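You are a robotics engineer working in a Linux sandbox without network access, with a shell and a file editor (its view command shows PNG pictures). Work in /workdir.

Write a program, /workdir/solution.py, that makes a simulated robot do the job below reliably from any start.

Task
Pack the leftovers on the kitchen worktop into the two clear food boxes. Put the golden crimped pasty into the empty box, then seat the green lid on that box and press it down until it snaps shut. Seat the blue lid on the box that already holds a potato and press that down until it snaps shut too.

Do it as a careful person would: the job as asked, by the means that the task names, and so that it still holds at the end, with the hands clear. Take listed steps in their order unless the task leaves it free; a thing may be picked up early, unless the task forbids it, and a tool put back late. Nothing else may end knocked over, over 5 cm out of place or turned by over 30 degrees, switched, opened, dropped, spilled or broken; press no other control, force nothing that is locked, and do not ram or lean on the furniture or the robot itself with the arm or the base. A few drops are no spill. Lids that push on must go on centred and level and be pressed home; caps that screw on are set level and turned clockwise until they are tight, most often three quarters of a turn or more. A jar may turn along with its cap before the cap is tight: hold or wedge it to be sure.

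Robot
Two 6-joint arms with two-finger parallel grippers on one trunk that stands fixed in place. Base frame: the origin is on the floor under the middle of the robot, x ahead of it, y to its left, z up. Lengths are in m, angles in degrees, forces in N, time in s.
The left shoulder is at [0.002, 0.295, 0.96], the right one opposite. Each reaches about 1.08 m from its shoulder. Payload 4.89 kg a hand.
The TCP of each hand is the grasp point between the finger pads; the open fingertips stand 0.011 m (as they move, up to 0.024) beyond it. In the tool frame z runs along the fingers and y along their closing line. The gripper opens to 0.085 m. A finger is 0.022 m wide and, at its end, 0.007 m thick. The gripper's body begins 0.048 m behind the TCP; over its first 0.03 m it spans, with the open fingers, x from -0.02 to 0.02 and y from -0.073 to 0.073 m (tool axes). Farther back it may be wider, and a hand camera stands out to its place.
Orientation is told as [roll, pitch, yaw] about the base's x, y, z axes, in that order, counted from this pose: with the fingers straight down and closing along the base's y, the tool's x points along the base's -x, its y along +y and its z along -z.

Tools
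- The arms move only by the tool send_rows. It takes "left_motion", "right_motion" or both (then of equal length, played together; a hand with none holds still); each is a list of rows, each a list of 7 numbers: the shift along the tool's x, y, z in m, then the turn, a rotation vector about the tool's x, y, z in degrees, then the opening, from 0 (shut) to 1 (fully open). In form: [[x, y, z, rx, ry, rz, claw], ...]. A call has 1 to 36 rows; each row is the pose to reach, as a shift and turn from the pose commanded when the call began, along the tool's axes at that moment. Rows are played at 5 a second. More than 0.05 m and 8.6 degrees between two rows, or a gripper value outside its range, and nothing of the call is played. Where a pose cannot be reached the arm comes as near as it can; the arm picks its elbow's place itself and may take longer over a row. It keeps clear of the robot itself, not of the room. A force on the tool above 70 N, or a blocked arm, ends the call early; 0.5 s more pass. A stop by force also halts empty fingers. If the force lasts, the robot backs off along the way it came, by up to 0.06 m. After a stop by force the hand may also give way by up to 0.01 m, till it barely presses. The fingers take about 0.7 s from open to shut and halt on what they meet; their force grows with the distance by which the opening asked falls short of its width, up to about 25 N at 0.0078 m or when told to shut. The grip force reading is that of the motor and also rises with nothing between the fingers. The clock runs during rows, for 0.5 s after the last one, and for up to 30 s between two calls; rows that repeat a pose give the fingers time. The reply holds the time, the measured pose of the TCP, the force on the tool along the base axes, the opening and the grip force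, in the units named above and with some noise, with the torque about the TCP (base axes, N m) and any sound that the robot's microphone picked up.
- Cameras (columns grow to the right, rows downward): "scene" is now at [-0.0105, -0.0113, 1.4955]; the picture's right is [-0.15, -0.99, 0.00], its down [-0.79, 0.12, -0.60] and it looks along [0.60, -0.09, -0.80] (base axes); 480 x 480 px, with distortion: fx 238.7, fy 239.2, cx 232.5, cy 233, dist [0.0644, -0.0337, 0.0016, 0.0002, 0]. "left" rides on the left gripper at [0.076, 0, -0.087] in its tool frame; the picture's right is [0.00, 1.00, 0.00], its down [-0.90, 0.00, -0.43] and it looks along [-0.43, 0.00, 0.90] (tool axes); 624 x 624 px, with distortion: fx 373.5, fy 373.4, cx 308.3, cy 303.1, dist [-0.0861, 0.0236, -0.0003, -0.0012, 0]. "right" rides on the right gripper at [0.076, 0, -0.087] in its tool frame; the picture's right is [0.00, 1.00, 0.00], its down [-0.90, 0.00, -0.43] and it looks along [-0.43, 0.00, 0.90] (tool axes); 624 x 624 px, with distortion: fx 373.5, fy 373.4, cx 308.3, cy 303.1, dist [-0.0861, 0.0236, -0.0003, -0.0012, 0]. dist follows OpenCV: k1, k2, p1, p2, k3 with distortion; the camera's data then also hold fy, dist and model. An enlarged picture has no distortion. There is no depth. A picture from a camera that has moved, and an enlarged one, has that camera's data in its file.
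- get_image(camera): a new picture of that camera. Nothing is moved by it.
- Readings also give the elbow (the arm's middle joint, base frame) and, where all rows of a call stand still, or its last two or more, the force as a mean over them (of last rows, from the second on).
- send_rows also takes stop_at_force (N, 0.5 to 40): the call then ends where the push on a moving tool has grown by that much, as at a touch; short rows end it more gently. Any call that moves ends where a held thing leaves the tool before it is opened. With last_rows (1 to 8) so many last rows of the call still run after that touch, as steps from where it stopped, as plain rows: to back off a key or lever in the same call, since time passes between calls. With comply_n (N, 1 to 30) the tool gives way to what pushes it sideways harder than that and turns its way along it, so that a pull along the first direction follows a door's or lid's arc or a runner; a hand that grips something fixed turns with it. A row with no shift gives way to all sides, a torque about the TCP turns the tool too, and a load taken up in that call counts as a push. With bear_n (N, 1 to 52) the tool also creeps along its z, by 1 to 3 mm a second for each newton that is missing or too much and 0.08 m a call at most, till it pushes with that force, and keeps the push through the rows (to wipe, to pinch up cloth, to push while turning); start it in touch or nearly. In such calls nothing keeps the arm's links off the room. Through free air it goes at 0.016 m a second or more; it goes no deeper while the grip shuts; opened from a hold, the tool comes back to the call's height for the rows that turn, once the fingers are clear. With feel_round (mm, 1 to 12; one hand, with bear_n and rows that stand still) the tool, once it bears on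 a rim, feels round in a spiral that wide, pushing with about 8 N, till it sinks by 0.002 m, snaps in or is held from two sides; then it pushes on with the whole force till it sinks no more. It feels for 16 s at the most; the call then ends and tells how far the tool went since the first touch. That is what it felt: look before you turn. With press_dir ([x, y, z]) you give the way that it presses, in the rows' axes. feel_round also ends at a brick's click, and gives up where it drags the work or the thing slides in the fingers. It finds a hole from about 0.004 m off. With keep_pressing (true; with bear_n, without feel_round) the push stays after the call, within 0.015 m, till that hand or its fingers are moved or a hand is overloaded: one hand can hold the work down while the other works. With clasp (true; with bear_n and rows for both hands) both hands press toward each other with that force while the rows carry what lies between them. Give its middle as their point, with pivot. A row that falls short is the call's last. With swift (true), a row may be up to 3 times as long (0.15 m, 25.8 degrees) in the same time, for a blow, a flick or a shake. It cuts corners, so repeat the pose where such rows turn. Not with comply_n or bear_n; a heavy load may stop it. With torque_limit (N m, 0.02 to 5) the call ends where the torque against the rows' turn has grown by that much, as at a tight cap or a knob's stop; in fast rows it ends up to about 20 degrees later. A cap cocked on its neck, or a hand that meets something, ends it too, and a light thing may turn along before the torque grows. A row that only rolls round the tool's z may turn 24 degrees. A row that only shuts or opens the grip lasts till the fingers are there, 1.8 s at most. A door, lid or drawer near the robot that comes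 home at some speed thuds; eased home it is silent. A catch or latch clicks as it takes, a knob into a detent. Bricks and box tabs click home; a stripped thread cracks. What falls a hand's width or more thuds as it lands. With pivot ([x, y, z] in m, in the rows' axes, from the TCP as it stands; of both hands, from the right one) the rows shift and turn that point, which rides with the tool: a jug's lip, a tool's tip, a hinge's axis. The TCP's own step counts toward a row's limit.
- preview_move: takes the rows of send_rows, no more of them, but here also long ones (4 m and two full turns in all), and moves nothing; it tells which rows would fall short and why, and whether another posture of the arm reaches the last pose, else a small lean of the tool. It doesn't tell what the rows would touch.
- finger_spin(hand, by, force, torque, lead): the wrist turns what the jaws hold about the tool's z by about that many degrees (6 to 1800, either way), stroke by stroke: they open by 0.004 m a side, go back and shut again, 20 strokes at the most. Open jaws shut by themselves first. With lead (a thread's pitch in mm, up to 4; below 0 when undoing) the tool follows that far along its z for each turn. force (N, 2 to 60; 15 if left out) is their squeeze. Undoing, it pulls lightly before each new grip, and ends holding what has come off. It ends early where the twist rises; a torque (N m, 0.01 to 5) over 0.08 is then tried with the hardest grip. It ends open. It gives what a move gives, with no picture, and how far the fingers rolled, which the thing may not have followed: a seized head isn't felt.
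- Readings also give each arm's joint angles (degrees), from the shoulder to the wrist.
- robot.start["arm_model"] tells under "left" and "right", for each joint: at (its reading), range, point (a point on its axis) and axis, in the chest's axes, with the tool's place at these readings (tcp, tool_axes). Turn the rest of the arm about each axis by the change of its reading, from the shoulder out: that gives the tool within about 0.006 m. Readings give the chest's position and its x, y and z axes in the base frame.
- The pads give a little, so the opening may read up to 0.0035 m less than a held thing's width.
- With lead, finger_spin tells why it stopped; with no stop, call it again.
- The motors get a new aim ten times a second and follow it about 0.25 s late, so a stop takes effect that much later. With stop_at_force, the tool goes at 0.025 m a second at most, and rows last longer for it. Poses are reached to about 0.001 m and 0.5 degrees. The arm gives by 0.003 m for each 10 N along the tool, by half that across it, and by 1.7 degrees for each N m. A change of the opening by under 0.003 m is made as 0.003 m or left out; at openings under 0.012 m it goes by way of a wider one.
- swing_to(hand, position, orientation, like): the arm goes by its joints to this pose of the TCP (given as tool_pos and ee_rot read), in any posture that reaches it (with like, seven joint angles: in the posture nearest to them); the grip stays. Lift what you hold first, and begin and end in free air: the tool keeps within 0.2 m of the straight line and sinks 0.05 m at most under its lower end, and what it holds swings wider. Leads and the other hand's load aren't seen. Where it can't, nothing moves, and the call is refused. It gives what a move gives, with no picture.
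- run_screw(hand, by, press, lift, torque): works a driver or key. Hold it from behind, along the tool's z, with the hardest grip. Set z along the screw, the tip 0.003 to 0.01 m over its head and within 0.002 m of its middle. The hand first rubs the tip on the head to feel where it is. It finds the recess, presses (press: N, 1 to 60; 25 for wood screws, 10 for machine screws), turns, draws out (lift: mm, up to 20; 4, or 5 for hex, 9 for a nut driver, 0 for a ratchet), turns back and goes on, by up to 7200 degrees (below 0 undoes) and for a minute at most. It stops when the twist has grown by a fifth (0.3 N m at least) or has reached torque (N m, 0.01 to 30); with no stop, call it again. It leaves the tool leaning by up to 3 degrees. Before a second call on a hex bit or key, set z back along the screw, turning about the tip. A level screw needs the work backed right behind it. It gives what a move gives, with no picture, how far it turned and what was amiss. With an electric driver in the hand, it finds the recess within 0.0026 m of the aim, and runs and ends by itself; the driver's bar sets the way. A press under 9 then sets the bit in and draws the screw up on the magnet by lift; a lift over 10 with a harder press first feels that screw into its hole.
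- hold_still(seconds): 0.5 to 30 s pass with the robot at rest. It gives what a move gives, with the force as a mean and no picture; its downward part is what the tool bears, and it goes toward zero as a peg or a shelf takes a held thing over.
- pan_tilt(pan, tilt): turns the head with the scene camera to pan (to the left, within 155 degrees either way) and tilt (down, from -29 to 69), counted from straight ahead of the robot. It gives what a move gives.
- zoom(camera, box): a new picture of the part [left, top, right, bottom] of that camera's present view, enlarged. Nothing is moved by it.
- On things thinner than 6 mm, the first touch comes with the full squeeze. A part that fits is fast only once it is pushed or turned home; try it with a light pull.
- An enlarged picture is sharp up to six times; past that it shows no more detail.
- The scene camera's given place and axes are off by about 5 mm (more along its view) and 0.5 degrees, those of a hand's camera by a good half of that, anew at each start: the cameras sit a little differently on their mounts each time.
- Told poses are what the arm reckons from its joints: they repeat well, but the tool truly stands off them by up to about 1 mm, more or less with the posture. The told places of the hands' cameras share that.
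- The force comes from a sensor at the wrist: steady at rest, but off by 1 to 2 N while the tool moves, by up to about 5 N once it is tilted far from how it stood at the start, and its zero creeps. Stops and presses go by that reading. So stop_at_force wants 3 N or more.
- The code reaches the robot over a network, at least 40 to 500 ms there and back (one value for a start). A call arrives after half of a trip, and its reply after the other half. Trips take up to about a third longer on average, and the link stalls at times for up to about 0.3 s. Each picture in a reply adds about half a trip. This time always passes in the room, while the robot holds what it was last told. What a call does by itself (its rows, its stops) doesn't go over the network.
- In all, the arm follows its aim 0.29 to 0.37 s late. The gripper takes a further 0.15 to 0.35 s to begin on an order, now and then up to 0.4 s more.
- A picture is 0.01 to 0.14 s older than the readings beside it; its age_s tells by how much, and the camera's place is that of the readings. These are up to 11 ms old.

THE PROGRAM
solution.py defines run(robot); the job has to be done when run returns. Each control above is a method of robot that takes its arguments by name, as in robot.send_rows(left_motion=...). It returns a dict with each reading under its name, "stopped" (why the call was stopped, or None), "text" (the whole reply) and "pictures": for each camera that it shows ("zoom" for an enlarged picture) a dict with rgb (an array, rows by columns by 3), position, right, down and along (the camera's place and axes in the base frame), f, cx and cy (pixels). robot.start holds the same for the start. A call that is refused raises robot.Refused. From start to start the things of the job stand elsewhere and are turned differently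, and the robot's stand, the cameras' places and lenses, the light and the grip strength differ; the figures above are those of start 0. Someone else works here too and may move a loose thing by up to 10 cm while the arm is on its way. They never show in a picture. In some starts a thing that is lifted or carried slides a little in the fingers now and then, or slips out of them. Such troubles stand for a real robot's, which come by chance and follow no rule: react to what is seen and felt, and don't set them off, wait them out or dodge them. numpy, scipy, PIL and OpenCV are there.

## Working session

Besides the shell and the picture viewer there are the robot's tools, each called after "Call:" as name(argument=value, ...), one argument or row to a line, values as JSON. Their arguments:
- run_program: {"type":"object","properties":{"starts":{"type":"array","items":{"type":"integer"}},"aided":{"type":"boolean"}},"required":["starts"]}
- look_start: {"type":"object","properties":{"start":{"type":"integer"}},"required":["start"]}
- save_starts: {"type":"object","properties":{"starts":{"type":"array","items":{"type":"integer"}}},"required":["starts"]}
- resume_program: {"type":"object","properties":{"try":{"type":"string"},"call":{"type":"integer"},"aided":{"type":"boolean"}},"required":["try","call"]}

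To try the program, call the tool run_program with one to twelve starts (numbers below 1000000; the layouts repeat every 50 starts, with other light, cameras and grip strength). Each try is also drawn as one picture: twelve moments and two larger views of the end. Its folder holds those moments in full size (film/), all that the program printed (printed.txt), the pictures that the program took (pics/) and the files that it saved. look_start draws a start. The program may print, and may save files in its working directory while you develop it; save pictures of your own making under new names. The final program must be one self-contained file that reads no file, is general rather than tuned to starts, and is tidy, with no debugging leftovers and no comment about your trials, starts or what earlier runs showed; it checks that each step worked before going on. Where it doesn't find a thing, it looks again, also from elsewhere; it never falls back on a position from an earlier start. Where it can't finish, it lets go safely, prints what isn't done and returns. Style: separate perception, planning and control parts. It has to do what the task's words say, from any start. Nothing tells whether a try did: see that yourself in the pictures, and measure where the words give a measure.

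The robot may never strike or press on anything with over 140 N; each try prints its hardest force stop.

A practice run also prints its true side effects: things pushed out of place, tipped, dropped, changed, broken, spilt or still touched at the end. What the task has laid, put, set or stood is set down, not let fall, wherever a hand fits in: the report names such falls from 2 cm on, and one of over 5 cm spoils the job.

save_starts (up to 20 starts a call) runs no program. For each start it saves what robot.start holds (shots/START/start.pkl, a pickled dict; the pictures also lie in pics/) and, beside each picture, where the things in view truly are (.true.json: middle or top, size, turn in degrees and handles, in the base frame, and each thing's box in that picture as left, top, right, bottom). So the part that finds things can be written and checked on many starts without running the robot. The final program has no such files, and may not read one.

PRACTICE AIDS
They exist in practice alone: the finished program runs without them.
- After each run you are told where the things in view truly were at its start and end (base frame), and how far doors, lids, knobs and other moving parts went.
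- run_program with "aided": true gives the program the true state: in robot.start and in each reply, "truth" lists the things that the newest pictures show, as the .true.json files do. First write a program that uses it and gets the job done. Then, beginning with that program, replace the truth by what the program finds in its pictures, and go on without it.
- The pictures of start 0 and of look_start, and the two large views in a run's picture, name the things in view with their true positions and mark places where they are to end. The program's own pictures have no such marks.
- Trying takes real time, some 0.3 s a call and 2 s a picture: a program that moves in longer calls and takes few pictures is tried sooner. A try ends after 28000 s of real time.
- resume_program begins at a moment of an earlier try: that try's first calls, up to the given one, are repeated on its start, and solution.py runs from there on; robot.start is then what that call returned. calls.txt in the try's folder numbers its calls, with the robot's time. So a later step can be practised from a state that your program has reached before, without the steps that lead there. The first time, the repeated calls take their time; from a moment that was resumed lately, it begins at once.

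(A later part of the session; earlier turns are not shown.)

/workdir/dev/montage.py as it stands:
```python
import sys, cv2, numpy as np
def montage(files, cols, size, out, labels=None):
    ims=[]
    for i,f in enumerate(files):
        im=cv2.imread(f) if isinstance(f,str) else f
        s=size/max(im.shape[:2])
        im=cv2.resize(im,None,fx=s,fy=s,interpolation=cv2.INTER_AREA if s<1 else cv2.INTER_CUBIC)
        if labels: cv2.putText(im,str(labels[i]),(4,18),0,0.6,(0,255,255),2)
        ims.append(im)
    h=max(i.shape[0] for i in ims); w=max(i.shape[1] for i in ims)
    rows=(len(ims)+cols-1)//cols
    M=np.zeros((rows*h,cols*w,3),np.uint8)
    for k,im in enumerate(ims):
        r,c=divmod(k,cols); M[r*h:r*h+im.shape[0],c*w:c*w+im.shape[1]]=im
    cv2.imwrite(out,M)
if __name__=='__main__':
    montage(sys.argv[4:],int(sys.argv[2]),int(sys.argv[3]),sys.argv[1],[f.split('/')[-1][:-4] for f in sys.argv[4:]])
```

View /workdir/view/m1.png

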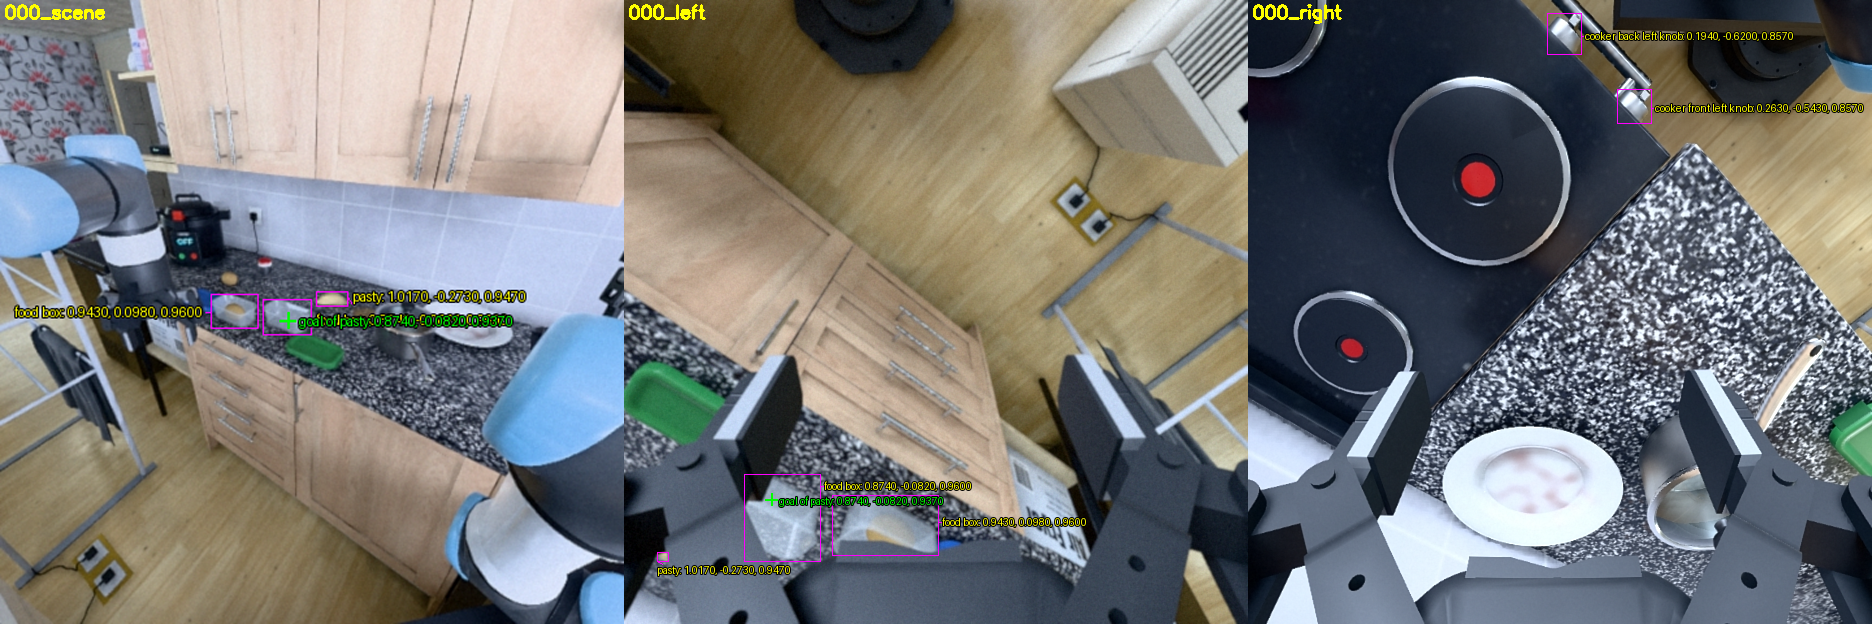

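```bash
cd /workdir; cat > dev/base.py <<'E'
import numpy as np, cv2, pickle
from scipy.spatial.transform import Rotation as Rot
R0=np.diag([-1.,1,-1])
def rpy(r,p,y): return Rot.from_euler('xyz',[r,p,y],degrees=True).as_matrix()@R0
def to_rpy(R): return Rot.from_matrix(R@R0).as_euler('xyz',degrees=True)
class Arm:
    def __init__(s,robot,side):
        s.robot=robot; s.side=side; s.last=robot.start; s.sync(); s.claw=min(1,robot.start[side+'_finger_gap']/0.085)
    def sync(s):
        s.p=np.array(s.last[s.side+'_tool_pos']); s.R=rpy(*s.last[s.side+'_ee_rot'])
    def get(s,k): return np.array(s.last[s.side+'_'+k])
    def go(s,p=None,R=None,claw=None,step=0.04,turn=8,hold=0,verbose=True,**kw):
        p=s.p if p is None else np.array(p,float); R=s.R if R is None else R
        c0=s.claw; c1=c0 if claw is None else claw
        p0,R00=s.p.copy(),s.R.copy()
        rv=Rot.from_matrix(R00.T@R).as_rotvec()
        n=int(max(1,np.ceil(np.linalg.norm(p-p0)/step),np.ceil(np.degrees(np.linalg.norm(rv))/turn)))
        poses=[(p0+(p-p0)*k/n,R00@Rot.from_rotvec(rv*k/n).as_matrix(),c1) for k in range(1,n+1)]
        poses+=[poses[-1]]*hold
        return s.play(poses,verbose,**kw)
    def play(s,poses,verbose=True,**kw):
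        for i in range(0,len(poses),36):
            ch=poses[i:i+36]
            rows=[[*map(float,s.R.T@(q-s.p)),*map(float,Rot.from_matrix(s.R.T@Q).as_rotvec(degrees=True)),float(c)] for q,Q,c in ch]
            r=s.robot.send_rows(**{s.side+'_motion':rows},**kw); s.last=r
            s.p,s.R,s.claw=ch[-1]
            if r['stopped'] or 'bear_n' in kw or 'comply_n' in kw:
                s.sync()
            if r['stopped']: break
        if verbose: s.say()
        return r
    def say(s):
        r=s.last
        extra={k:v for k,v in r.items() if not k.startswith(('left_','right_','chest','head')) and k not in('text','pictures','truth','t','stopped','arm_model')}
        print(s.side[0],'t',r['t'],'pos',s.get('tool_pos'),'rot',s.get('ee_rot'),'F',s.get('wrist_force'),'M',s.get('moment'),'gap',s.get('finger_gap'),'g',s.get('grasp_force'),'stop',r['stopped'],extra or '')
def things(r,name): return [t for t in r['truth'] if t['name']==name]
E
cat > dev/e1.py <<'E'
def run(robot):
    print(type(robot.start['truth']), str(robot.start['truth'])[:300])
    R=Arm(robot,'right'); L=Arm(robot,'left')
    L.go([0.45,0.40,1.3])
    print(L.last['text']); print(L.last.keys(), L.last['pictures'].keys())
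    R.go([0.47,-0.287,1.08]); robot.get_image(camera='right')
    R.go([0.36,-0.287,1.02],rpy(0,-35,0)); robot.get_image(camera='right')
    R.go([0.33,-0.287,0.915],rpy(0,-62,0)); r=robot.get_image(camera='right')
    R.go([0.29,-0.287,0.88],rpy(0,-64,0)); r=robot.get_image(camera='right')
    robot.zoom(camera='right',box=[200,200,420,420])
    print(r['text'])
    R.go([0.33,-0.287,1.1],rpy(0,-20,0))
    R.go([0.60,-0.132,1.1],rpy(0,0,0)); r=robot.get_image(camera='right')
    R.go([0.755,0.05,1.06],rpy(0,0,0)); r=robot.get_image(camera='right')
    R.go([0.50,0.052,1.1],rpy(0,0,0)); r=robot.get_image(camera='right')
    R.go([0.36,0.13,1.0],rpy(0,-45,0)); r=robot.get_image(camera='right')
E
cat dev/base.py dev/e1.py > solution.py
```

```text
(no output)
```

Call:
run_program(
  starts=[0],
  aided=true,
)

```text
start 0: the program ran to its end; ended at 26 s after 19 calls; force stops 0; side effects: pressed on nwall u3 door1 with the arm or base; picture: runs/003_start0/film.png
truly, at the start (base frame, m): pasty middle [0.737, 0.054, 0.947], turned 20.0 degrees; food box middle [0.577, -0.132, 0.96], turned -94.0 degrees; food box middle [0.481, 0.052, 0.96], turned -94.0 degrees; baking potato middle [0.481, 0.052, 0.959], turned -94.0 degrees; lid middle [0.501, 0.221, 0.948], turned -94.0 degrees; lid middle [0.45, -0.287, 0.948], turned -94.0 degrees
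truly, at the end (base frame, m): pasty middle [0.737, 0.054, 0.947], turned 20.0 degrees; food box middle [0.577, -0.132, 0.96], turned -94.0 degrees; food box middle [0.481, 0.052, 0.96], turned -94.0 degrees; baking potato middle [0.481, 0.052, 0.959], turned -94.0 degrees; lid middle [0.501, 0.221, 0.948], turned -94.0 degrees; pressure cooker lid catch middle [0.694, 0.52, 1.181], slid to 0.0 (shut 0.0, open 0.02); baking potato middle [0.684, 0.26, 0.954], turned -94.0 degrees; top north units drawer middle [0.642, 0.038, 0.805], slid to 0.0 (shut 0.0, open 0.475); pressure cooker start button middle [0.689, 0.55, 0.995], slid to -0.0 (shut 0.0, open 0.003); pressure cooker stop button middle [0.719, 0.502, 0.995], slid to -0.0 (shut 0.0, open 0.003); lid middle [0.45, -0.287, 0.948], turned -94.0 degrees
truly, parts that move: pressure cooker lid catch slides from 0 (shut) to 20 (open) mm: 0 at the start, 0 to 0 on the way, 0 at the end; pressure cooker start button slides from 0 (shut) to 3 (open) mm: -0 at the start, -0 to -0 on the way, -0 at the end; pressure cooker stop button slides from 0 (shut) to 3 (open) mm: -0 at the start, -0 to -0 on the way, -0 at the end; top north units drawer slides from 0 (shut) to 475 (open) mm: 0 at the start, 0 to 0 on the way, 0 at the end; dial turns from 0 (shut) to 355 (open) degrees: 0 at the start, 0 to 0 on the way, 0 at the end
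2 0.6] M [-0.02  0.22 -0.01] gap 0.0851 g 0.0 stop None {'right hand out of reach, approached as far as the arm can': "row 2 (row 2: the arm would meet the robot's body; short by 0.027 m and 7.0 degrees)", "right joints allow a turn about the tool's z of": [170.0, -170.0]}
r t 10.7 pos [ 0.3502 -0.2867  0.9931] rot [ -0.2 -41.7   0.1] F [ 1.3 -0.2  0.7] M [0.02 0.24 0.04] gap 0.0851 g 0.0 stop None {'right hand out of reach, approached as far as the arm can': "row 1 (row 1: the arm would meet the robot's body; short by 0.024 m and 1.0 degrees)", "right joints allow a turn about the tool's z of": [170.0, -170.0]}
taken
r t 13.7 pos [ 0.4701 -0.2867  1.1823] rot [ 0.   1.9 -0.1] F [-0.9 -0.3 -0.1] M [ 0.06 -0.12  0.01] gap 0.0851 g 0.0 stop None {"right joints allow a turn about the tool's z of": [170.0, -170.0]}
r t 18.0 pos [ 0.5785 -0.1966  1.1353] rot [ 0.5 15.7 -0.2] F [-0.4 -0.1 -0.9] M [ 0.03 -0.02  0.02] gap 0.0851 g 0.0 stop stopped in row 7 (right hand): the arm was blocked (hand on something outside); the commanded pose is now the measured one {"right joints allow a turn about the tool's z of": [160.0, -180.0], 'the right wrist leant on something, up to 385 N': '', 'hardest press of base, trunk or arm so far': '357 N', 'stops so far': 1, 'stopped in row 7 (right hand)': 'the arm was blocked (hand on something outside); the commanded pose is now the measured one'}
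r t 19.8 pos [ 0.5975 -0.1671  1.1272] rot [ 0.7 14.2 -0.1] F [-1.   0.4 -0.1] M [-0.04 -0.12  0.02] gap 0.0851 g 0.0 stop stopped in row 3 (right hand): the arm was blocked; the commanded pose is now the measured one {"right joints allow a turn about the tool's z of": [160.0, -180.0], 'the right wrist leant on something, up to 48 N': '', 'hardest press of base, trunk or arm so far': '357 N', 'stops so far': 2, 'stopped in row 3 (right hand)': 'the arm was blocked; the commanded pose is now the measured one'}
r t 22.6 pos [0.5013 0.0522 1.0988] rot [-0.4 -0.1 -0.3] F [-0.4 -1.   0.4] M [ 0.15 -0.05  0.01] gap 0.0851 g 0.0 stop None {"right joints allow a turn about the tool's z of": [140.0, -210.0], 'the right wrist leant on something, up to 14 N': '', 'hardest press of base, trunk or arm so far': '357 N', 'stops so far': 2}
r t 25.3 pos [0.3617 0.1297 0.9993] rot [ -0.1 -45.   -0.2] F [ 1.6 -0.2  0.6] M [0.02 0.28 0.02] gap 0.0851 g 0.0 stop None {"right joints allow a turn about the tool's z of": [120.0, -230.0], 'hardest press of base, trunk or arm so far': '357 N', 'stops so far': 2}
```

```bash
cd /workdir; ls runs/003_start0 runs/003_start0/pics; head -c 3500 runs/003_start0/printed.txt; cat runs/003_start0/calls.txt | cut -c1-150; python3 dev/montage.py view/m1.png 3 624 $(ls runs/003_start0/pics/*.png | grep -v 000_)
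```

```text
runs/003_start0:
calls.txt
film
film.png
pics
printed.txt
solution.py

runs/003_start0/pics:
000_left.json
000_left.png
000_right.json
000_right.png
000_scene.json
000_scene.png
003_right.json
003_right.png
006_right.json
006_right.png
008_right.json
008_right.png
011_right.json
011_right.png
012_zoom.json
012_zoom.png
016_right.json
016_right.png
018_right.json
018_right.png
020_right.json
020_right.png
023_right.json
023_right.png
<class 'list'> [{'name': 'pasty', 'centre': [0.737, 0.054, 0.947], 'size': [0.119, 0.071, 0.035], 'yaw': 20.0, 'tilt': 0, 'foot_top_z': [0.93, 0.965]}, {'name': 'food box', 'centre': [0.577, -0.132, 0.96], 'size': [0.162, 0.09, 0.061], 'yaw': -94.0, 'tilt': 0, 'foot_top_z': [0.93, 0.991]}, {'name': 'food box', 'ce
l t 2.4 pos [0.4499 0.4003 1.2997] rot [-0.2 -0.1  0.1] F [-0.4 -0.2 -0.1] M [ 0.03 -0.06  0.  ] gap 0.0851 g 0.0 stop None {"left joints allow a turn about the tool's z of": [150.0, -190.0]}
t: 2.4
left_tool_pos: [0.4499, 0.4003, 1.2997]
left_ee_rot: [-0.2, -0.1, 0.1]
left_wrist_force: [-0.4, -0.2, -0.1]
left_moment: [0.03, -0.06, 0.0]
left_finger_gap: 0.0851
left_grasp_force: 0.0
left_joint angles: [-17.3, -12.1, 0.0, 77.0, 65.0, 89.8, -17.3]
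left_elbow: [-0.023, 0.3871, 1.376]
right_tool_pos: [0.3366, -0.1933, 1.3028]
right_ee_rot: [0.0, -0.1, 0.0]
right_wrist_force: [-0.3, -0.4, 0.1]
right_moment: [0.07, -0.05, 0.0]
right_finger_gap: 0.0851
right_grasp_force: 0.1
right_joint angles: [17.4, -16.2, 0.0, 79.4, 63.3, 90.0, 17.4]
right_elbow: [-0.0549, -0.4489, 1.3681]
left joints allow a turn about the tool's z of: [150.0, -190.0]
chest position: [0.0, -0.0001, 0.9602]
chest axes: [[1.0, 0.0, 0.0], [0.0, 1.0, 0.0], [0.0, 0.0, 1.0]]
head pan, tilt: [-8.6, 52.9]
dict_keys(['stopped', 'text', 't', 'left_tool_pos', 'left_ee_rot', 'left_wrist_force', 'left_moment', 'left_finger_gap', 'left_grasp_force', 'left_joint angles', 'left_elbow', 'right_tool_pos', 'right_ee_rot', 'right_wrist_force', 'right_moment', 'right_finger_gap', 'right_grasp_force', 'right_joint angles', 'right_elbow', "left joints allow a turn about the tool's z of", 'chest position', 'chest axes', 'head pan, tilt', 'truth', 'pictures']) dict_keys([])
r t 4.8 pos [ 0.4696 -0.2869  1.0802] rot [0. 0. 0.] F [-0.2 -0.7  0.3] M [ 0.1  -0.02  0.01] gap 0.0851 g 0.0 stop None {"right joints allow a turn about the tool's z of": [170.0, -170.0]}
r t 7.3 pos [ 0.3597 -0.2871  1.0199] rot [  0. -35.   0.] F [ 1.1 -0.5  0.9] M [0.06 0.23 0.04] gap 0.0851 g 0.0 stop None {"right joints allow a turn about the tool's z of": [170.0, -170.0]}
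r t 9.1 pos [ 0.3523 -0.287   0.994 ] rot [ -0.2 -41.8   0.1] F [1.2 0.2 0.6] M [-0.02  0.22 -0.01] gap 0.0851 g 0.0 stop None {'right hand out of reach, approached as far as the arm can': "row 2 (row 2: the arm would meet the robot's body; short by 0.027 m and 7.0 degrees)", "right joints allow a turn about the tool's z of": [170.0, -170.0]}
r t 10.7 pos [ 0.3502 -0.2867  0.9931] rot [ -0.2 -41.7   0.1] F [ 1.3 -0.2  0.7] M [0.02 0.24 0.04] gap 0.0851 g 0.0 stop None {'right hand out of reach, approached as far as the arm can': "row 1 (row 1: the arm would meet the robot's body; short by 0.024 m and 1.0 degrees)", "right joints allow a turn about the tool's z of": [170.0, -170.0]}
taken
r t 13.7 pos [ 0.4701 -0.2867  1.1823] rot [ 0.   1.9 -0.1] F [-0.9 -0.3 -0.1] M [ 0.06 -0.12  0.01] gap 0.0851 g 0.0 stop None {"right joints allow a turn about the tool's z of": [170.0, -170.0]}
r t 18.0 pos [ 0.5785 -0.1966  1.1353] rot [ 0.5 15.7 -0.2] F [-0.4 -0.1 -0.9] M [ 0.03 -0.02  0.02] gap 0.0851 g 0.0 stop stopped in row 7 (right hand): the arm was blocked (hand on something outside); the commanded pose is now the measured one {"right joints allow a turn about the tool's z of": [160.0, -180.0], 'the right wrist leant on something, up to 385 N': '', 'hardest press of base, trunk or arm so far': '357 N', 'stops so far': 1, 'stopped in row 7 (right ha1 2.4 s send_rows
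2 4.8 s send_rows
3 5.1 s get_image
4 7.3 s send_rows
5 7.6 s get_image
6 9.1 s send_rows
7 9.3 s get_image
8 10.7 s send_rows
9 10.9 s get_image
10 11.4 s zoom
11 13.7 s send_rows
12 18.0 s send_rows
13 18.3 s get_image
14 19.8 s send_rows
15 20.1 s get_image
16 22.6 s send_rows
17 22.9 s get_image
18 25.3 s send_rows
19 25.6 s get_image
```

View /workdir/view/m1.png

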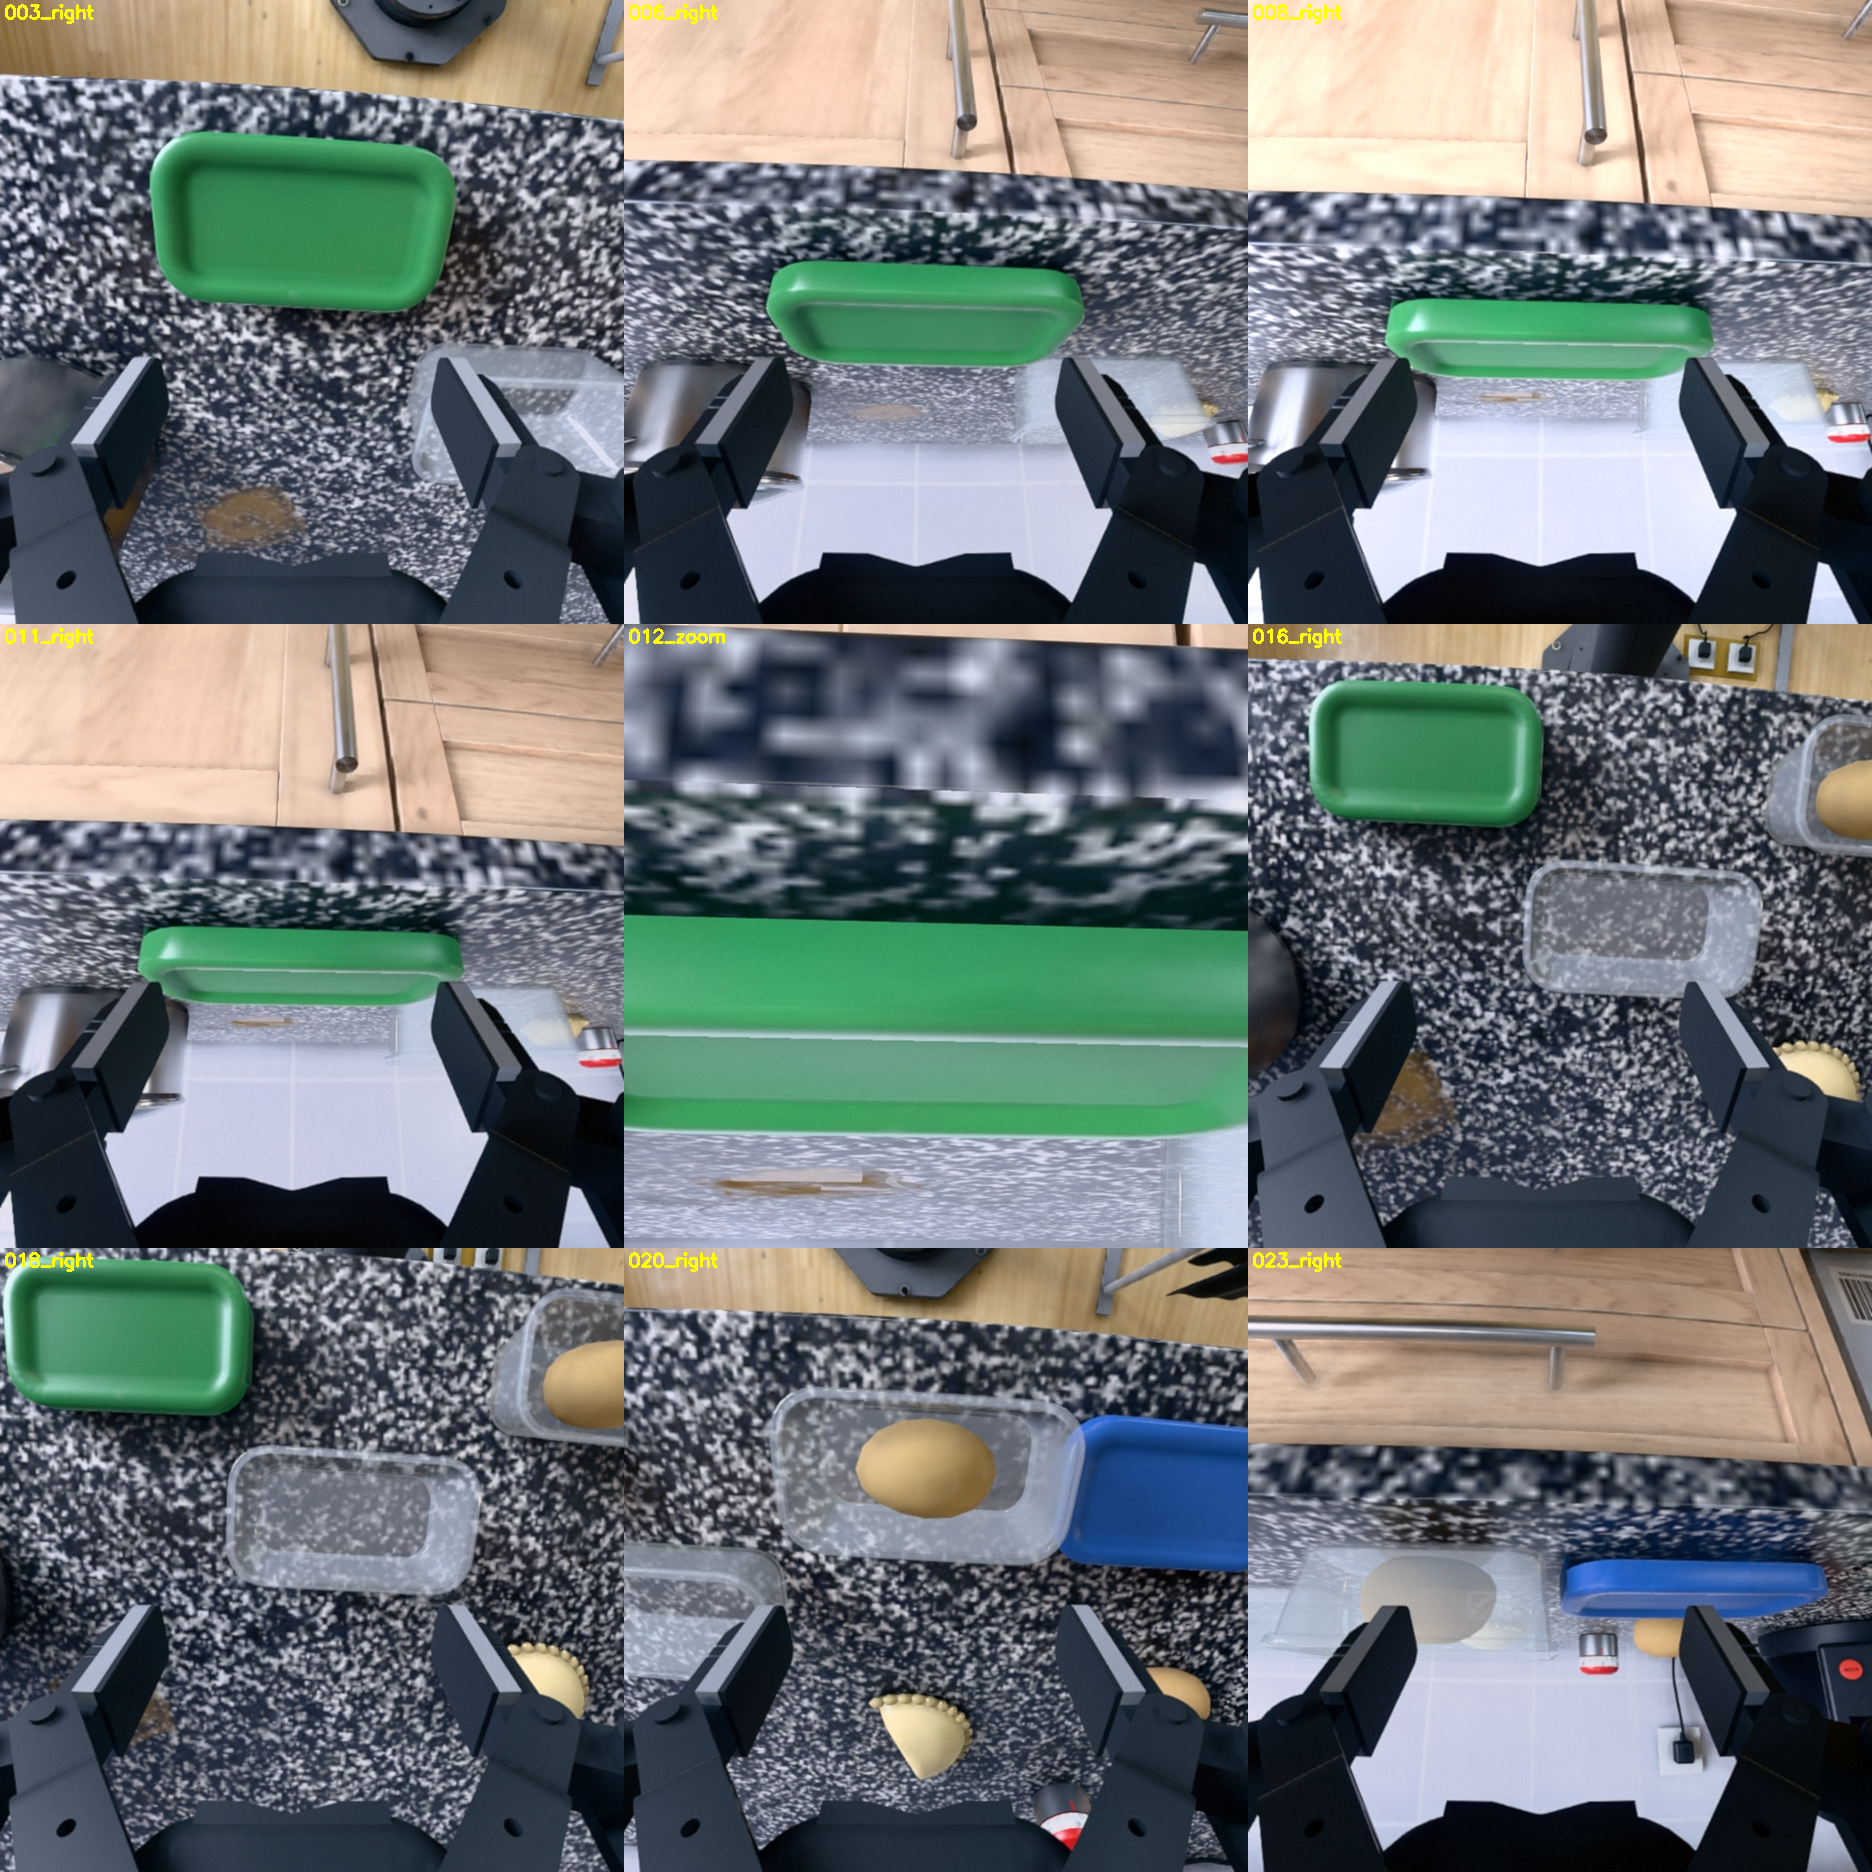

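View /workdir/runs/003_start0/film.png

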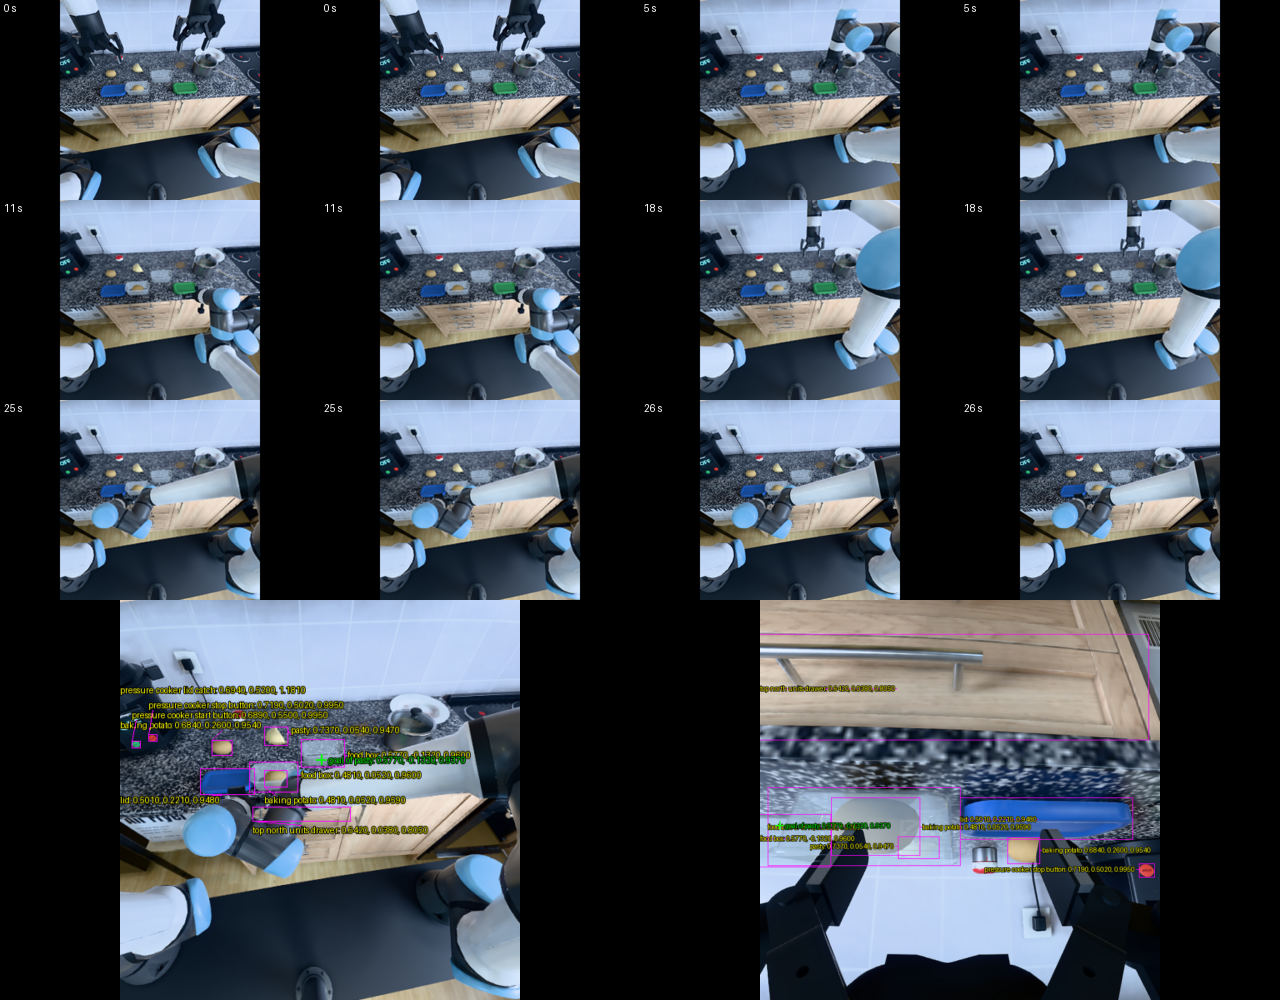

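```bash
cd /workdir; python3 - <<'E'
s=open('dev/base.py').read()
s=s.replace("if r['stopped'] or 'bear_n' in kw or 'comply_n' in kw:","if r['stopped'] or 'bear_n' in kw or 'comply_n' in kw or 'out of reach' in r['text']:")
s=s.replace("if not k.startswith(('left_','right_','chest','head'))","if not k.startswith(('left_','right_','chest','head','stop','hardest')) and 'allow a turn' not in k")
s=s.replace("'stop',r['stopped']","'stop',(r['stopped'] or '')[:110]")
open('dev/base.py','w').write(s)
E
cat > dev/e1.py <<'E'
def run(robot):
    R=Arm(robot,'right'); L=Arm(robot,'left')
    L.go([0.40,0.40,1.3],verbose=False)
    lid=[t for t in things(robot.start,'lid') if t['centre'][1]<0][0]
    c=np.array(lid['centre']); yaw=lid['yaw']
    u=np.array([np.cos(np.radians(yaw)),np.sin(np.radians(yaw)),0]); v=np.array([-u[1],u[0],0])
    Q=rpy(0,0,yaw+90)   # closing along the long axis
    def at(a,b,z): return np.array([c[0],c[1],z])+a*u+b*v
    R.go(at(0,0,1.02),Q,claw=0,hold=3)
    for a,b in [(0.13,0),(0,0),(0.03,0),(0.055,0),(0.062,0),(0.066,0),(0.07,0),(0.078,0),(0.086,0),(0.09,0)]:
        R.go(at(a,b,0.992),verbose=False)
        print(a,b,end=' ')
        R.go(at(a,b,0.945),step=0.002,stop_at_force=3)
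        p=R.p.copy(); p[2]=0.992
        R.go(p,verbose=False)
    r=robot.get_image(camera='right'); print(things(r,'lid'))
E
cat dev/base.py dev/e1.py > solution.py
```

```text
(no output)
```

Call:
run_program(
  starts=[0],
  aided=true,
)

```text
start 0: the program ran to its end; ended at 59 s after 33 calls; force stops 0; side effects: none; picture: runs/004_start0/film.png
truly, at the start (base frame, m): pasty middle [0.737, 0.054, 0.947], turned 20.0 degrees; food box middle [0.577, -0.132, 0.96], turned -94.0 degrees; food box middle [0.481, 0.052, 0.96], turned -94.0 degrees; baking potato middle [0.481, 0.052, 0.959], turned -94.0 degrees; lid middle [0.501, 0.221, 0.948], turned -94.0 degrees; lid middle [0.45, -0.287, 0.948], turned -94.0 degrees
truly, at the end (base frame, m): pasty middle [0.737, 0.054, 0.947], turned 20.0 degrees; food box middle [0.577, -0.132, 0.96], turned -94.0 degrees; food box middle [0.481, 0.052, 0.96], turned -94.0 degrees; lid middle [0.45, -0.287, 0.948], turned -93.0 degrees; saucepan middle [0.56, -0.534, 0.979], turned -154.0 degrees; saucepan lid middle [0.634, -0.497, 1.045], turned -154.0 degrees; pressure cooker lid catch middle [0.694, 0.52, 1.181], slid to 0.0 (shut 0.0, open 0.02); lid middle [0.501, 0.221, 0.948], turned -94.0 degrees; baking potato middle [0.481, 0.052, 0.959], turned -94.0 degrees
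truly, parts that move: pressure cooker lid catch slides from 0 (shut) to 20 (open) mm: 0 at the start, 0 to 0 on the way, 0 at the end; top north units drawer slides from 0 (shut) to 475 (open) mm: 0 at the start, 0 to 0 on the way, 0 at the end; north units cupboard door turns from 0 (shut) to 94 (open) degrees: 0 at the start, 0 to 0 on the way, 0 at the end
orce on the tool changed by as much as was asked; the commanded pose now  
0 0 r t 18.7 pos [ 0.4507 -0.2871  0.9774] rot [ 0.2  0.  -3.7] F [-0.4 -0.3  0.6] M [ 0.07 -0.03  0.02] gap 0.0 g 14.8 stop stopped in row 10 (right hand): the force on the tool changed by as much as was asked; the commanded pose now  
0.03 0 r t 23.7 pos [ 0.4474 -0.3166  0.9776] rot [ 0.2  0.  -3.7] F [-0.7 -0.8  1.4] M [ 0.11 -0.07  0.  ] gap 0.0 g 15.4 stop stopped in row 10 (right hand): the force on the tool changed by as much as was asked; the commanded pose now  
0.055 0 r t 28.8 pos [ 0.4458 -0.3422  0.9777] rot [ 0.2  0.  -3.7] F [-0.4 -0.7  0.3] M [ 0.1  -0.03  0.02] gap 0.0 g 15.3 stop stopped in row 10 (right hand): the force on the tool changed by as much as was asked; the commanded pose now  
0.062 0 r t 33.8 pos [ 0.4459 -0.3489  0.9775] rot [ 0.2  0.1 -3.7] F [-0.3 -0.4  0.9] M [ 0.09 -0.01  0.01] gap 0.0 g 15.6 stop stopped in row 9 (right hand): the force on the tool changed by as much as was asked; the commanded pose now l 
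0.066 0 r t 38.9 pos [ 0.4453 -0.3529  0.9775] rot [ 0.2  0.  -3.7] F [-0.6  0.   1.1] M [ 0.  -0.1  0. ] gap 0.0 g 15.5 stop stopped in row 10 (right hand): the force on the tool changed by as much as was asked; the commanded pose now  
0.07 0 r t 43.6 pos [ 0.4453 -0.357   0.9814] rot [ 0.2  0.  -3.7] F [-0.8 -0.5  1.2] M [ 0.07 -0.13  0.03] gap 0.0 g 18.3 stop stopped in row 8 (right hand): the force on the tool changed by as much as was asked; the commanded pose now l 
0.078 0 r t 48.1 pos [ 0.4446 -0.3644  0.9813] rot [ 0.2  0.  -3.7] F [-0.6 -0.8  1.2] M [ 0.11 -0.08  0.01] gap 0.0 g 18.5 stop stopped in row 8 (right hand): the force on the tool changed by as much as was asked; the commanded pose now l 
0.086 0 r t 52.8 pos [ 0.4441 -0.3726  0.9813] rot [ 0.2  0.  -3.7] F [-0.9 -0.2  0.9] M [ 0.03 -0.14  0.02] gap 0.0 g 18.1 stop stopped in row 8 (right hand): the force on the tool changed by as much as was asked; the commanded pose now l 
0.09 0 r t 57.6 pos [ 0.4437 -0.3763  0.9812] rot [ 0.2  0.  -3.7] F [-0.1 -0.4  0.7] M [0.05 0.01 0.02] gap 0.0 g 17.5 stop stopped in row 8 (right hand): the force on the tool changed by as much as was asked; the commanded pose now l 
[{'name': 'lid', 'centre': [0.45, -0.287, 0.948], 'size': [0.17, 0.098, 0.017], 'yaw': -93.0, 'tilt': 0, 'foot_top_z': [0.94, 0.957]}, {'name': 'lid', 'centre': [0.501, 0.221, 0.948], 'size': [0.17, 0.098, 0.017], 'yaw': -94.0, 'tilt': 0, 'foot_top_z': [0.94, 0.957]}]
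```

```bash
cd /workdir; head -3 runs/004_start0/printed.txt | cut -c1-200
```

```text
r t 6.2 pos [ 0.4494 -0.2864  1.0204] rot [ 0.2  0.  -3.7] F [-0.4  0.   0. ] M [ 0.   -0.04  0.02] gap 0.0 g 18.1 stop  
0.13 0 r t 13.0 pos [ 0.4411 -0.4157  0.9545] rot [ 0.2  0.  -3.7] F [-0.4 -0.2  1. ] M [ 0.04 -0.06  0.01] gap 0.0 g 18.3 stop stopped in row 21 (right hand): the force on the tool changed by as much
0 0 r t 18.7 pos [ 0.4507 -0.2871  0.9774] rot [ 0.2  0.  -3.7] F [-0.4 -0.3  0.6] M [ 0.07 -0.03  0.02] gap 0.0 g 14.8 stop stopped in row 10 (right hand): the force on the tool changed by as much as
```

```bash
cd /workdir; cat > dev/util.py <<'E'
import numpy as np, cv2, json, pickle, glob, os
def load_pic(path):
    p=json.load(open(path[:-4]+'.json'))
    p={k:(np.array(v) if isinstance(v,list) else v) for k,v in p.items()}
    p['rgb']=cv2.imread(path)[:,:,::-1].copy()
    return p
def truth(s):
    T={}
    for c in ['scene','left','right']:
        for t in json.load(open(f'/workdir/shots/{s}/pics/000_{c}.true.json'))['things']:
            if 'size' in t: T[(t['name'],tuple(t['centre']))]=t
    return list(T.values())
def K(p): return np.array([[p['f'],0,p['cx']],[0,p.get('fy',p['f']),p['cy']],[0,0,1.]])
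def Rc(p): return np.array([p['right'],p['down'],p['along']]).T
def rays(p,uv):
    n=cv2.undistortPoints(np.array(uv,float).reshape(-1,1,2),K(p),np.array(p.get('dist',np.zeros(5)),float)).reshape(-1,2)
    return np.c_[n,np.ones(len(n))]@Rc(p).T
def proj(p,X):
    X=(np.array(X,float).reshape(-1,3)-p['position'])@Rc(p)
    return cv2.projectPoints(X,np.zeros(3),np.zeros(3),K(p),np.array(p.get('dist',np.zeros(5)),float))[0].reshape(-1,2)
def onplane(p,uv,z):
    d=rays(p,uv); return p['position']+d*((z-p['position'][2])/d[:,2])[:,None]
def room(s):
    b=[t for t in truth(s) if t['name']=='food box'][1]
    a=np.radians(b['yaw']+90); return np.array(b['centre'][:2]),np.array([[np.cos(a),-np.sin(a)],[np.sin(a),np.cos(a)]])
E
python3 - <<'E'
import sys; sys.path.insert(0,'dev')
from util import *
for s in [13,1,6,7,9,11,15,4,5]:
    p=load_pic(f'shots/{s}/pics/000_scene.png'); o,A=room(s)
    im=p['rgb'].astype(int); wood=(im[:,:,0]-im[:,:,2])
    out=[]
    for u in range(200,400,25):
        col=cv2.GaussianBlur(wood.astype(np.float32),(0,0),0.8)[:,u]
        g=col[:-2]-col[2:]; g[200:]=0; g[:20]=0
        v=np.argmax(g)+1
        if col[v-5]>10 and col[v+5]<0:
            d=rays(p,[[u,v]])[0]; dx=(d[:2]@A)[0]
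            out.append(round(d[2]/dx,3))
    print(s,'cam x',((p['position'][:2]-o)@A).round(3),p['position'][2],out)
for s in range(20):
    o,A=room(s); T=truth(s)
    print(s,'robot',((-o)@A).round(2),[(t['name'][:5],((np.array(t['centre'][:2])-o)@A).round(3).tolist()) for t in T[:2]])
s=7;o,A=room(s); print([(t['name'],((np.array(t['centre'][:2])-o)@A).round(3).tolist(),t['size']) for t in truth(s)])
s=5;o,A=room(s); print([(t['name'],((np.array(t['centre'][:2])-o)@A).round(3).tolist(),t['size']) for t in truth(s)][-3:])
E
```

```text
13 cam x [-0.622 -0.709] 1.5281 [np.float64(-0.188), np.float64(-0.188), np.float64(-0.184), np.float64(-0.182), np.float64(-0.183), np.float64(-0.181), np.float64(-0.18), np.float64(-0.179)]
1 cam x [-0.485 -0.091] 1.5235 [np.float64(-0.201), np.float64(-0.201), np.float64(-0.201), np.float64(-0.202), np.float64(-0.203), np.float64(-0.201), np.float64(-0.202), np.float64(-0.204)]
6 cam x [-0.499 -0.165] 1.5266 [np.float64(-0.203), np.float64(-0.204), np.float64(-0.202), np.float64(-0.204), np.float64(-0.202), np.float64(-0.061), np.float64(0.032), np.float64(0.034)]
7 cam x [-0.436 -0.128] 1.5219 [np.float64(-0.213), np.float64(-0.211), np.float64(-0.213), np.float64(-0.208), np.float64(-0.208), np.float64(-0.207)]
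9 cam x [-0.496 -0.106] 1.5187 [np.float64(-0.181), np.float64(-0.183), np.float64(-0.183), np.float64(-0.182), np.float64(-0.186), np.float64(-0.187)]
11 cam x [-0.484 -0.147] 1.5214 [np.float64(-0.196), np.float64(-0.196), np.float64(-0.197), np.float64(-0.199), np.float64(-0.197), np.float64(-0.199), np.float64(-0.197), np.float64(-0.166)]
15 cam x [-0.497 -0.092] 1.523 [np.float64(-0.197), np.float64(-0.198), np.float64(-0.199), np.float64(-0.197), np.float64(-0.199), np.float64(-0.198), np.float64(-0.197)]
4 cam x [-0.493 -0.134] 1.5157 [np.float64(-0.192), np.float64(-0.191), np.float64(-0.188), np.float64(-0.188), np.float64(-0.025)]
5 cam x [-0.456 -0.14 ] 1.5165 [np.float64(-0.201), np.float64(-0.202), np.float64(-0.203), np.float64(-0.201), np.float64(-0.202), np.float64(-0.204), np.float64(-0.203), np.float64(-0.205)]
0 robot [-0.48 -0.09] [('pasty', [0.255, 0.02]), ('food ', [0.109, -0.177])]
1 robot [-0.49 -0.11] [('pasty', [0.397, -0.056]), ('food ', [0.185, -0.187])]
2 robot [-0.51 -0.16] [('pasty', [0.319, 0.011]), ('food ', [0.146, -0.09])]
3 robot [-0.53 -0.16] [('pasty', [0.36, -0.126]), ('food ', [0.16, -0.304])]
4 robot [-0.5  -0.13] [('pasty', [0.425, -0.135]), ('food ', [0.236, -0.077])]
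5 robot [-0.46 -0.15] [('pasty', [0.388, -0.101]), ('food ', [0.166, -0.329])]
6 robot [-0.51 -0.17] [('pasty', [0.158, 0.031]), ('food ', [0.274, -0.211])]
7 robot [-0.44 -0.14] [('pasty', [0.188, 0.029]), ('food ', [0.226, -0.178])]
8 robot [-0.49 -0.09] [('pasty', [0.42, -0.234]), ('food ', [0.241, -0.229])]
9 robot [-0.5  -0.11] [('pasty', [0.227, -0.153]), ('food ', [0.07, -0.18])]
10 robot [-0.53 -0.1 ] [('pasty', [0.19, -0.023]), ('food ', [0.239, -0.27])]
11 robot [-0.49 -0.16] [('pasty', [0.174, -0.066]), ('food ', [0.217, -0.276])]
12 robot [-0.53 -0.12] [('pasty', [0.241, -0.009]), ('food ', [0.232, -0.295])]
13 robot [-0.64 -0.7 ] [('pasty', [0.303, -0.226]), ('food ', [0.069, -0.18])]
14 robot [-0.46 -0.14] [('pasty', [0.221, 0.081]), ('food ', [0.187, -0.308])]
15 robot [-0.5  -0.09] [('pasty', [0.372, 0.006]), ('food ', [0.273, -0.252])]
16 robot [-0.45 -0.17] [('pasty', [0.192, -0.137]), ('food ', [0.143, -0.317])]
17 robot [-0.47 -0.15] [('pasty', [0.188, -0.109]), ('food ', [0.151, -0.315])]
18 robot [-0.48 -0.16] [('pasty', [0.314, -0.107]), ('food ', [0.267, -0.3])]
19 robot [-0.5  -0.15] [('pasty', [0.181, -0.146]), ('food ', [0.071, -0.18])]
[('pasty', [0.188, 0.029], [0.119, 0.071, 0.035]), ('food box', [0.226, -0.178], [0.162, 0.09, 0.061]), ('food box', [0.0, 0.0], [0.162, 0.09, 0.061]), ('lid', [0.01, 0.17], [0.17, 0.098, 0.017]), ('baking potato', [0.0, 0.0], [0.085, 0.06, 0.05]), ('baking potato', [0.19, 0.22], [0.08, 0.058, 0.048]), ('lid', [-0.011, -0.34], [0.17, 0.098, 0.017]), ('kitchen timer', [0.37, 0.169], [0.062, 0.062, 0.034])]
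[('saucepan lid', [0.183, -0.54], [0.18, 0.18, 0.058]), ('baking potato', [0.191, 0.218], [0.08, 0.058, 0.048]), ('saucepan', [0.111, -0.581], [0.344, 0.178, 0.097])]
```

Call:
save_starts(
  starts=[20,21,22,23,24,25,26,27,28,29,30,31,32,33,34],
)

```text
shots/20: start.pkl, pics/000_scene.true.json, pics/000_right.true.json, pics/000_left.true.json
shots/21: start.pkl, pics/000_scene.true.json, pics/000_right.true.json, pics/000_left.true.json
shots/22: start.pkl, pics/000_scene.true.json, pics/000_right.true.json, pics/000_left.true.json
shots/23: start.pkl, pics/000_scene.true.json, pics/000_right.true.json, pics/000_left.true.json
shots/24: start.pkl, pics/000_scene.true.json, pics/000_right.true.json, pics/000_left.true.json
shots/25: start.pkl, pics/000_scene.true.json, pics/000_right.true.json, pics/000_left.true.json
shots/26: start.pkl, pics/000_scene.true.json, pics/000_right.true.json, pics/000_left.true.json
shots/27: start.pkl, pics/000_scene.true.json, pics/000_right.true.json, pics/000_left.true.json
shots/28: start.pkl, pics/000_scene.true.json, pics/000_right.true.json, pics/000_left.true.json
shots/29: start.pkl, pics/000_scene.true.json, pics/000_right.true.json, pics/000_left.true.json
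shots/30: start.pkl, pics/000_scene.true.json, pics/000_right.true.json, pics/000_left.true.json
shots/31: start.pkl, pics/000_scene.true.json, pics/000_right.true.json, pics/000_left.true.json
shots/32: start.pkl, pics/000_scene.true.json, pics/000_right.true.json, pics/000_left.true.json
shots/33: start.pkl, pics/000_scene.true.json, pics/000_right.true.json, pics/000_left.true.json
shots/34: start.pkl, pics/000_scene.true.json, pics/000_right.true.json, pics/000_left.true.json
```

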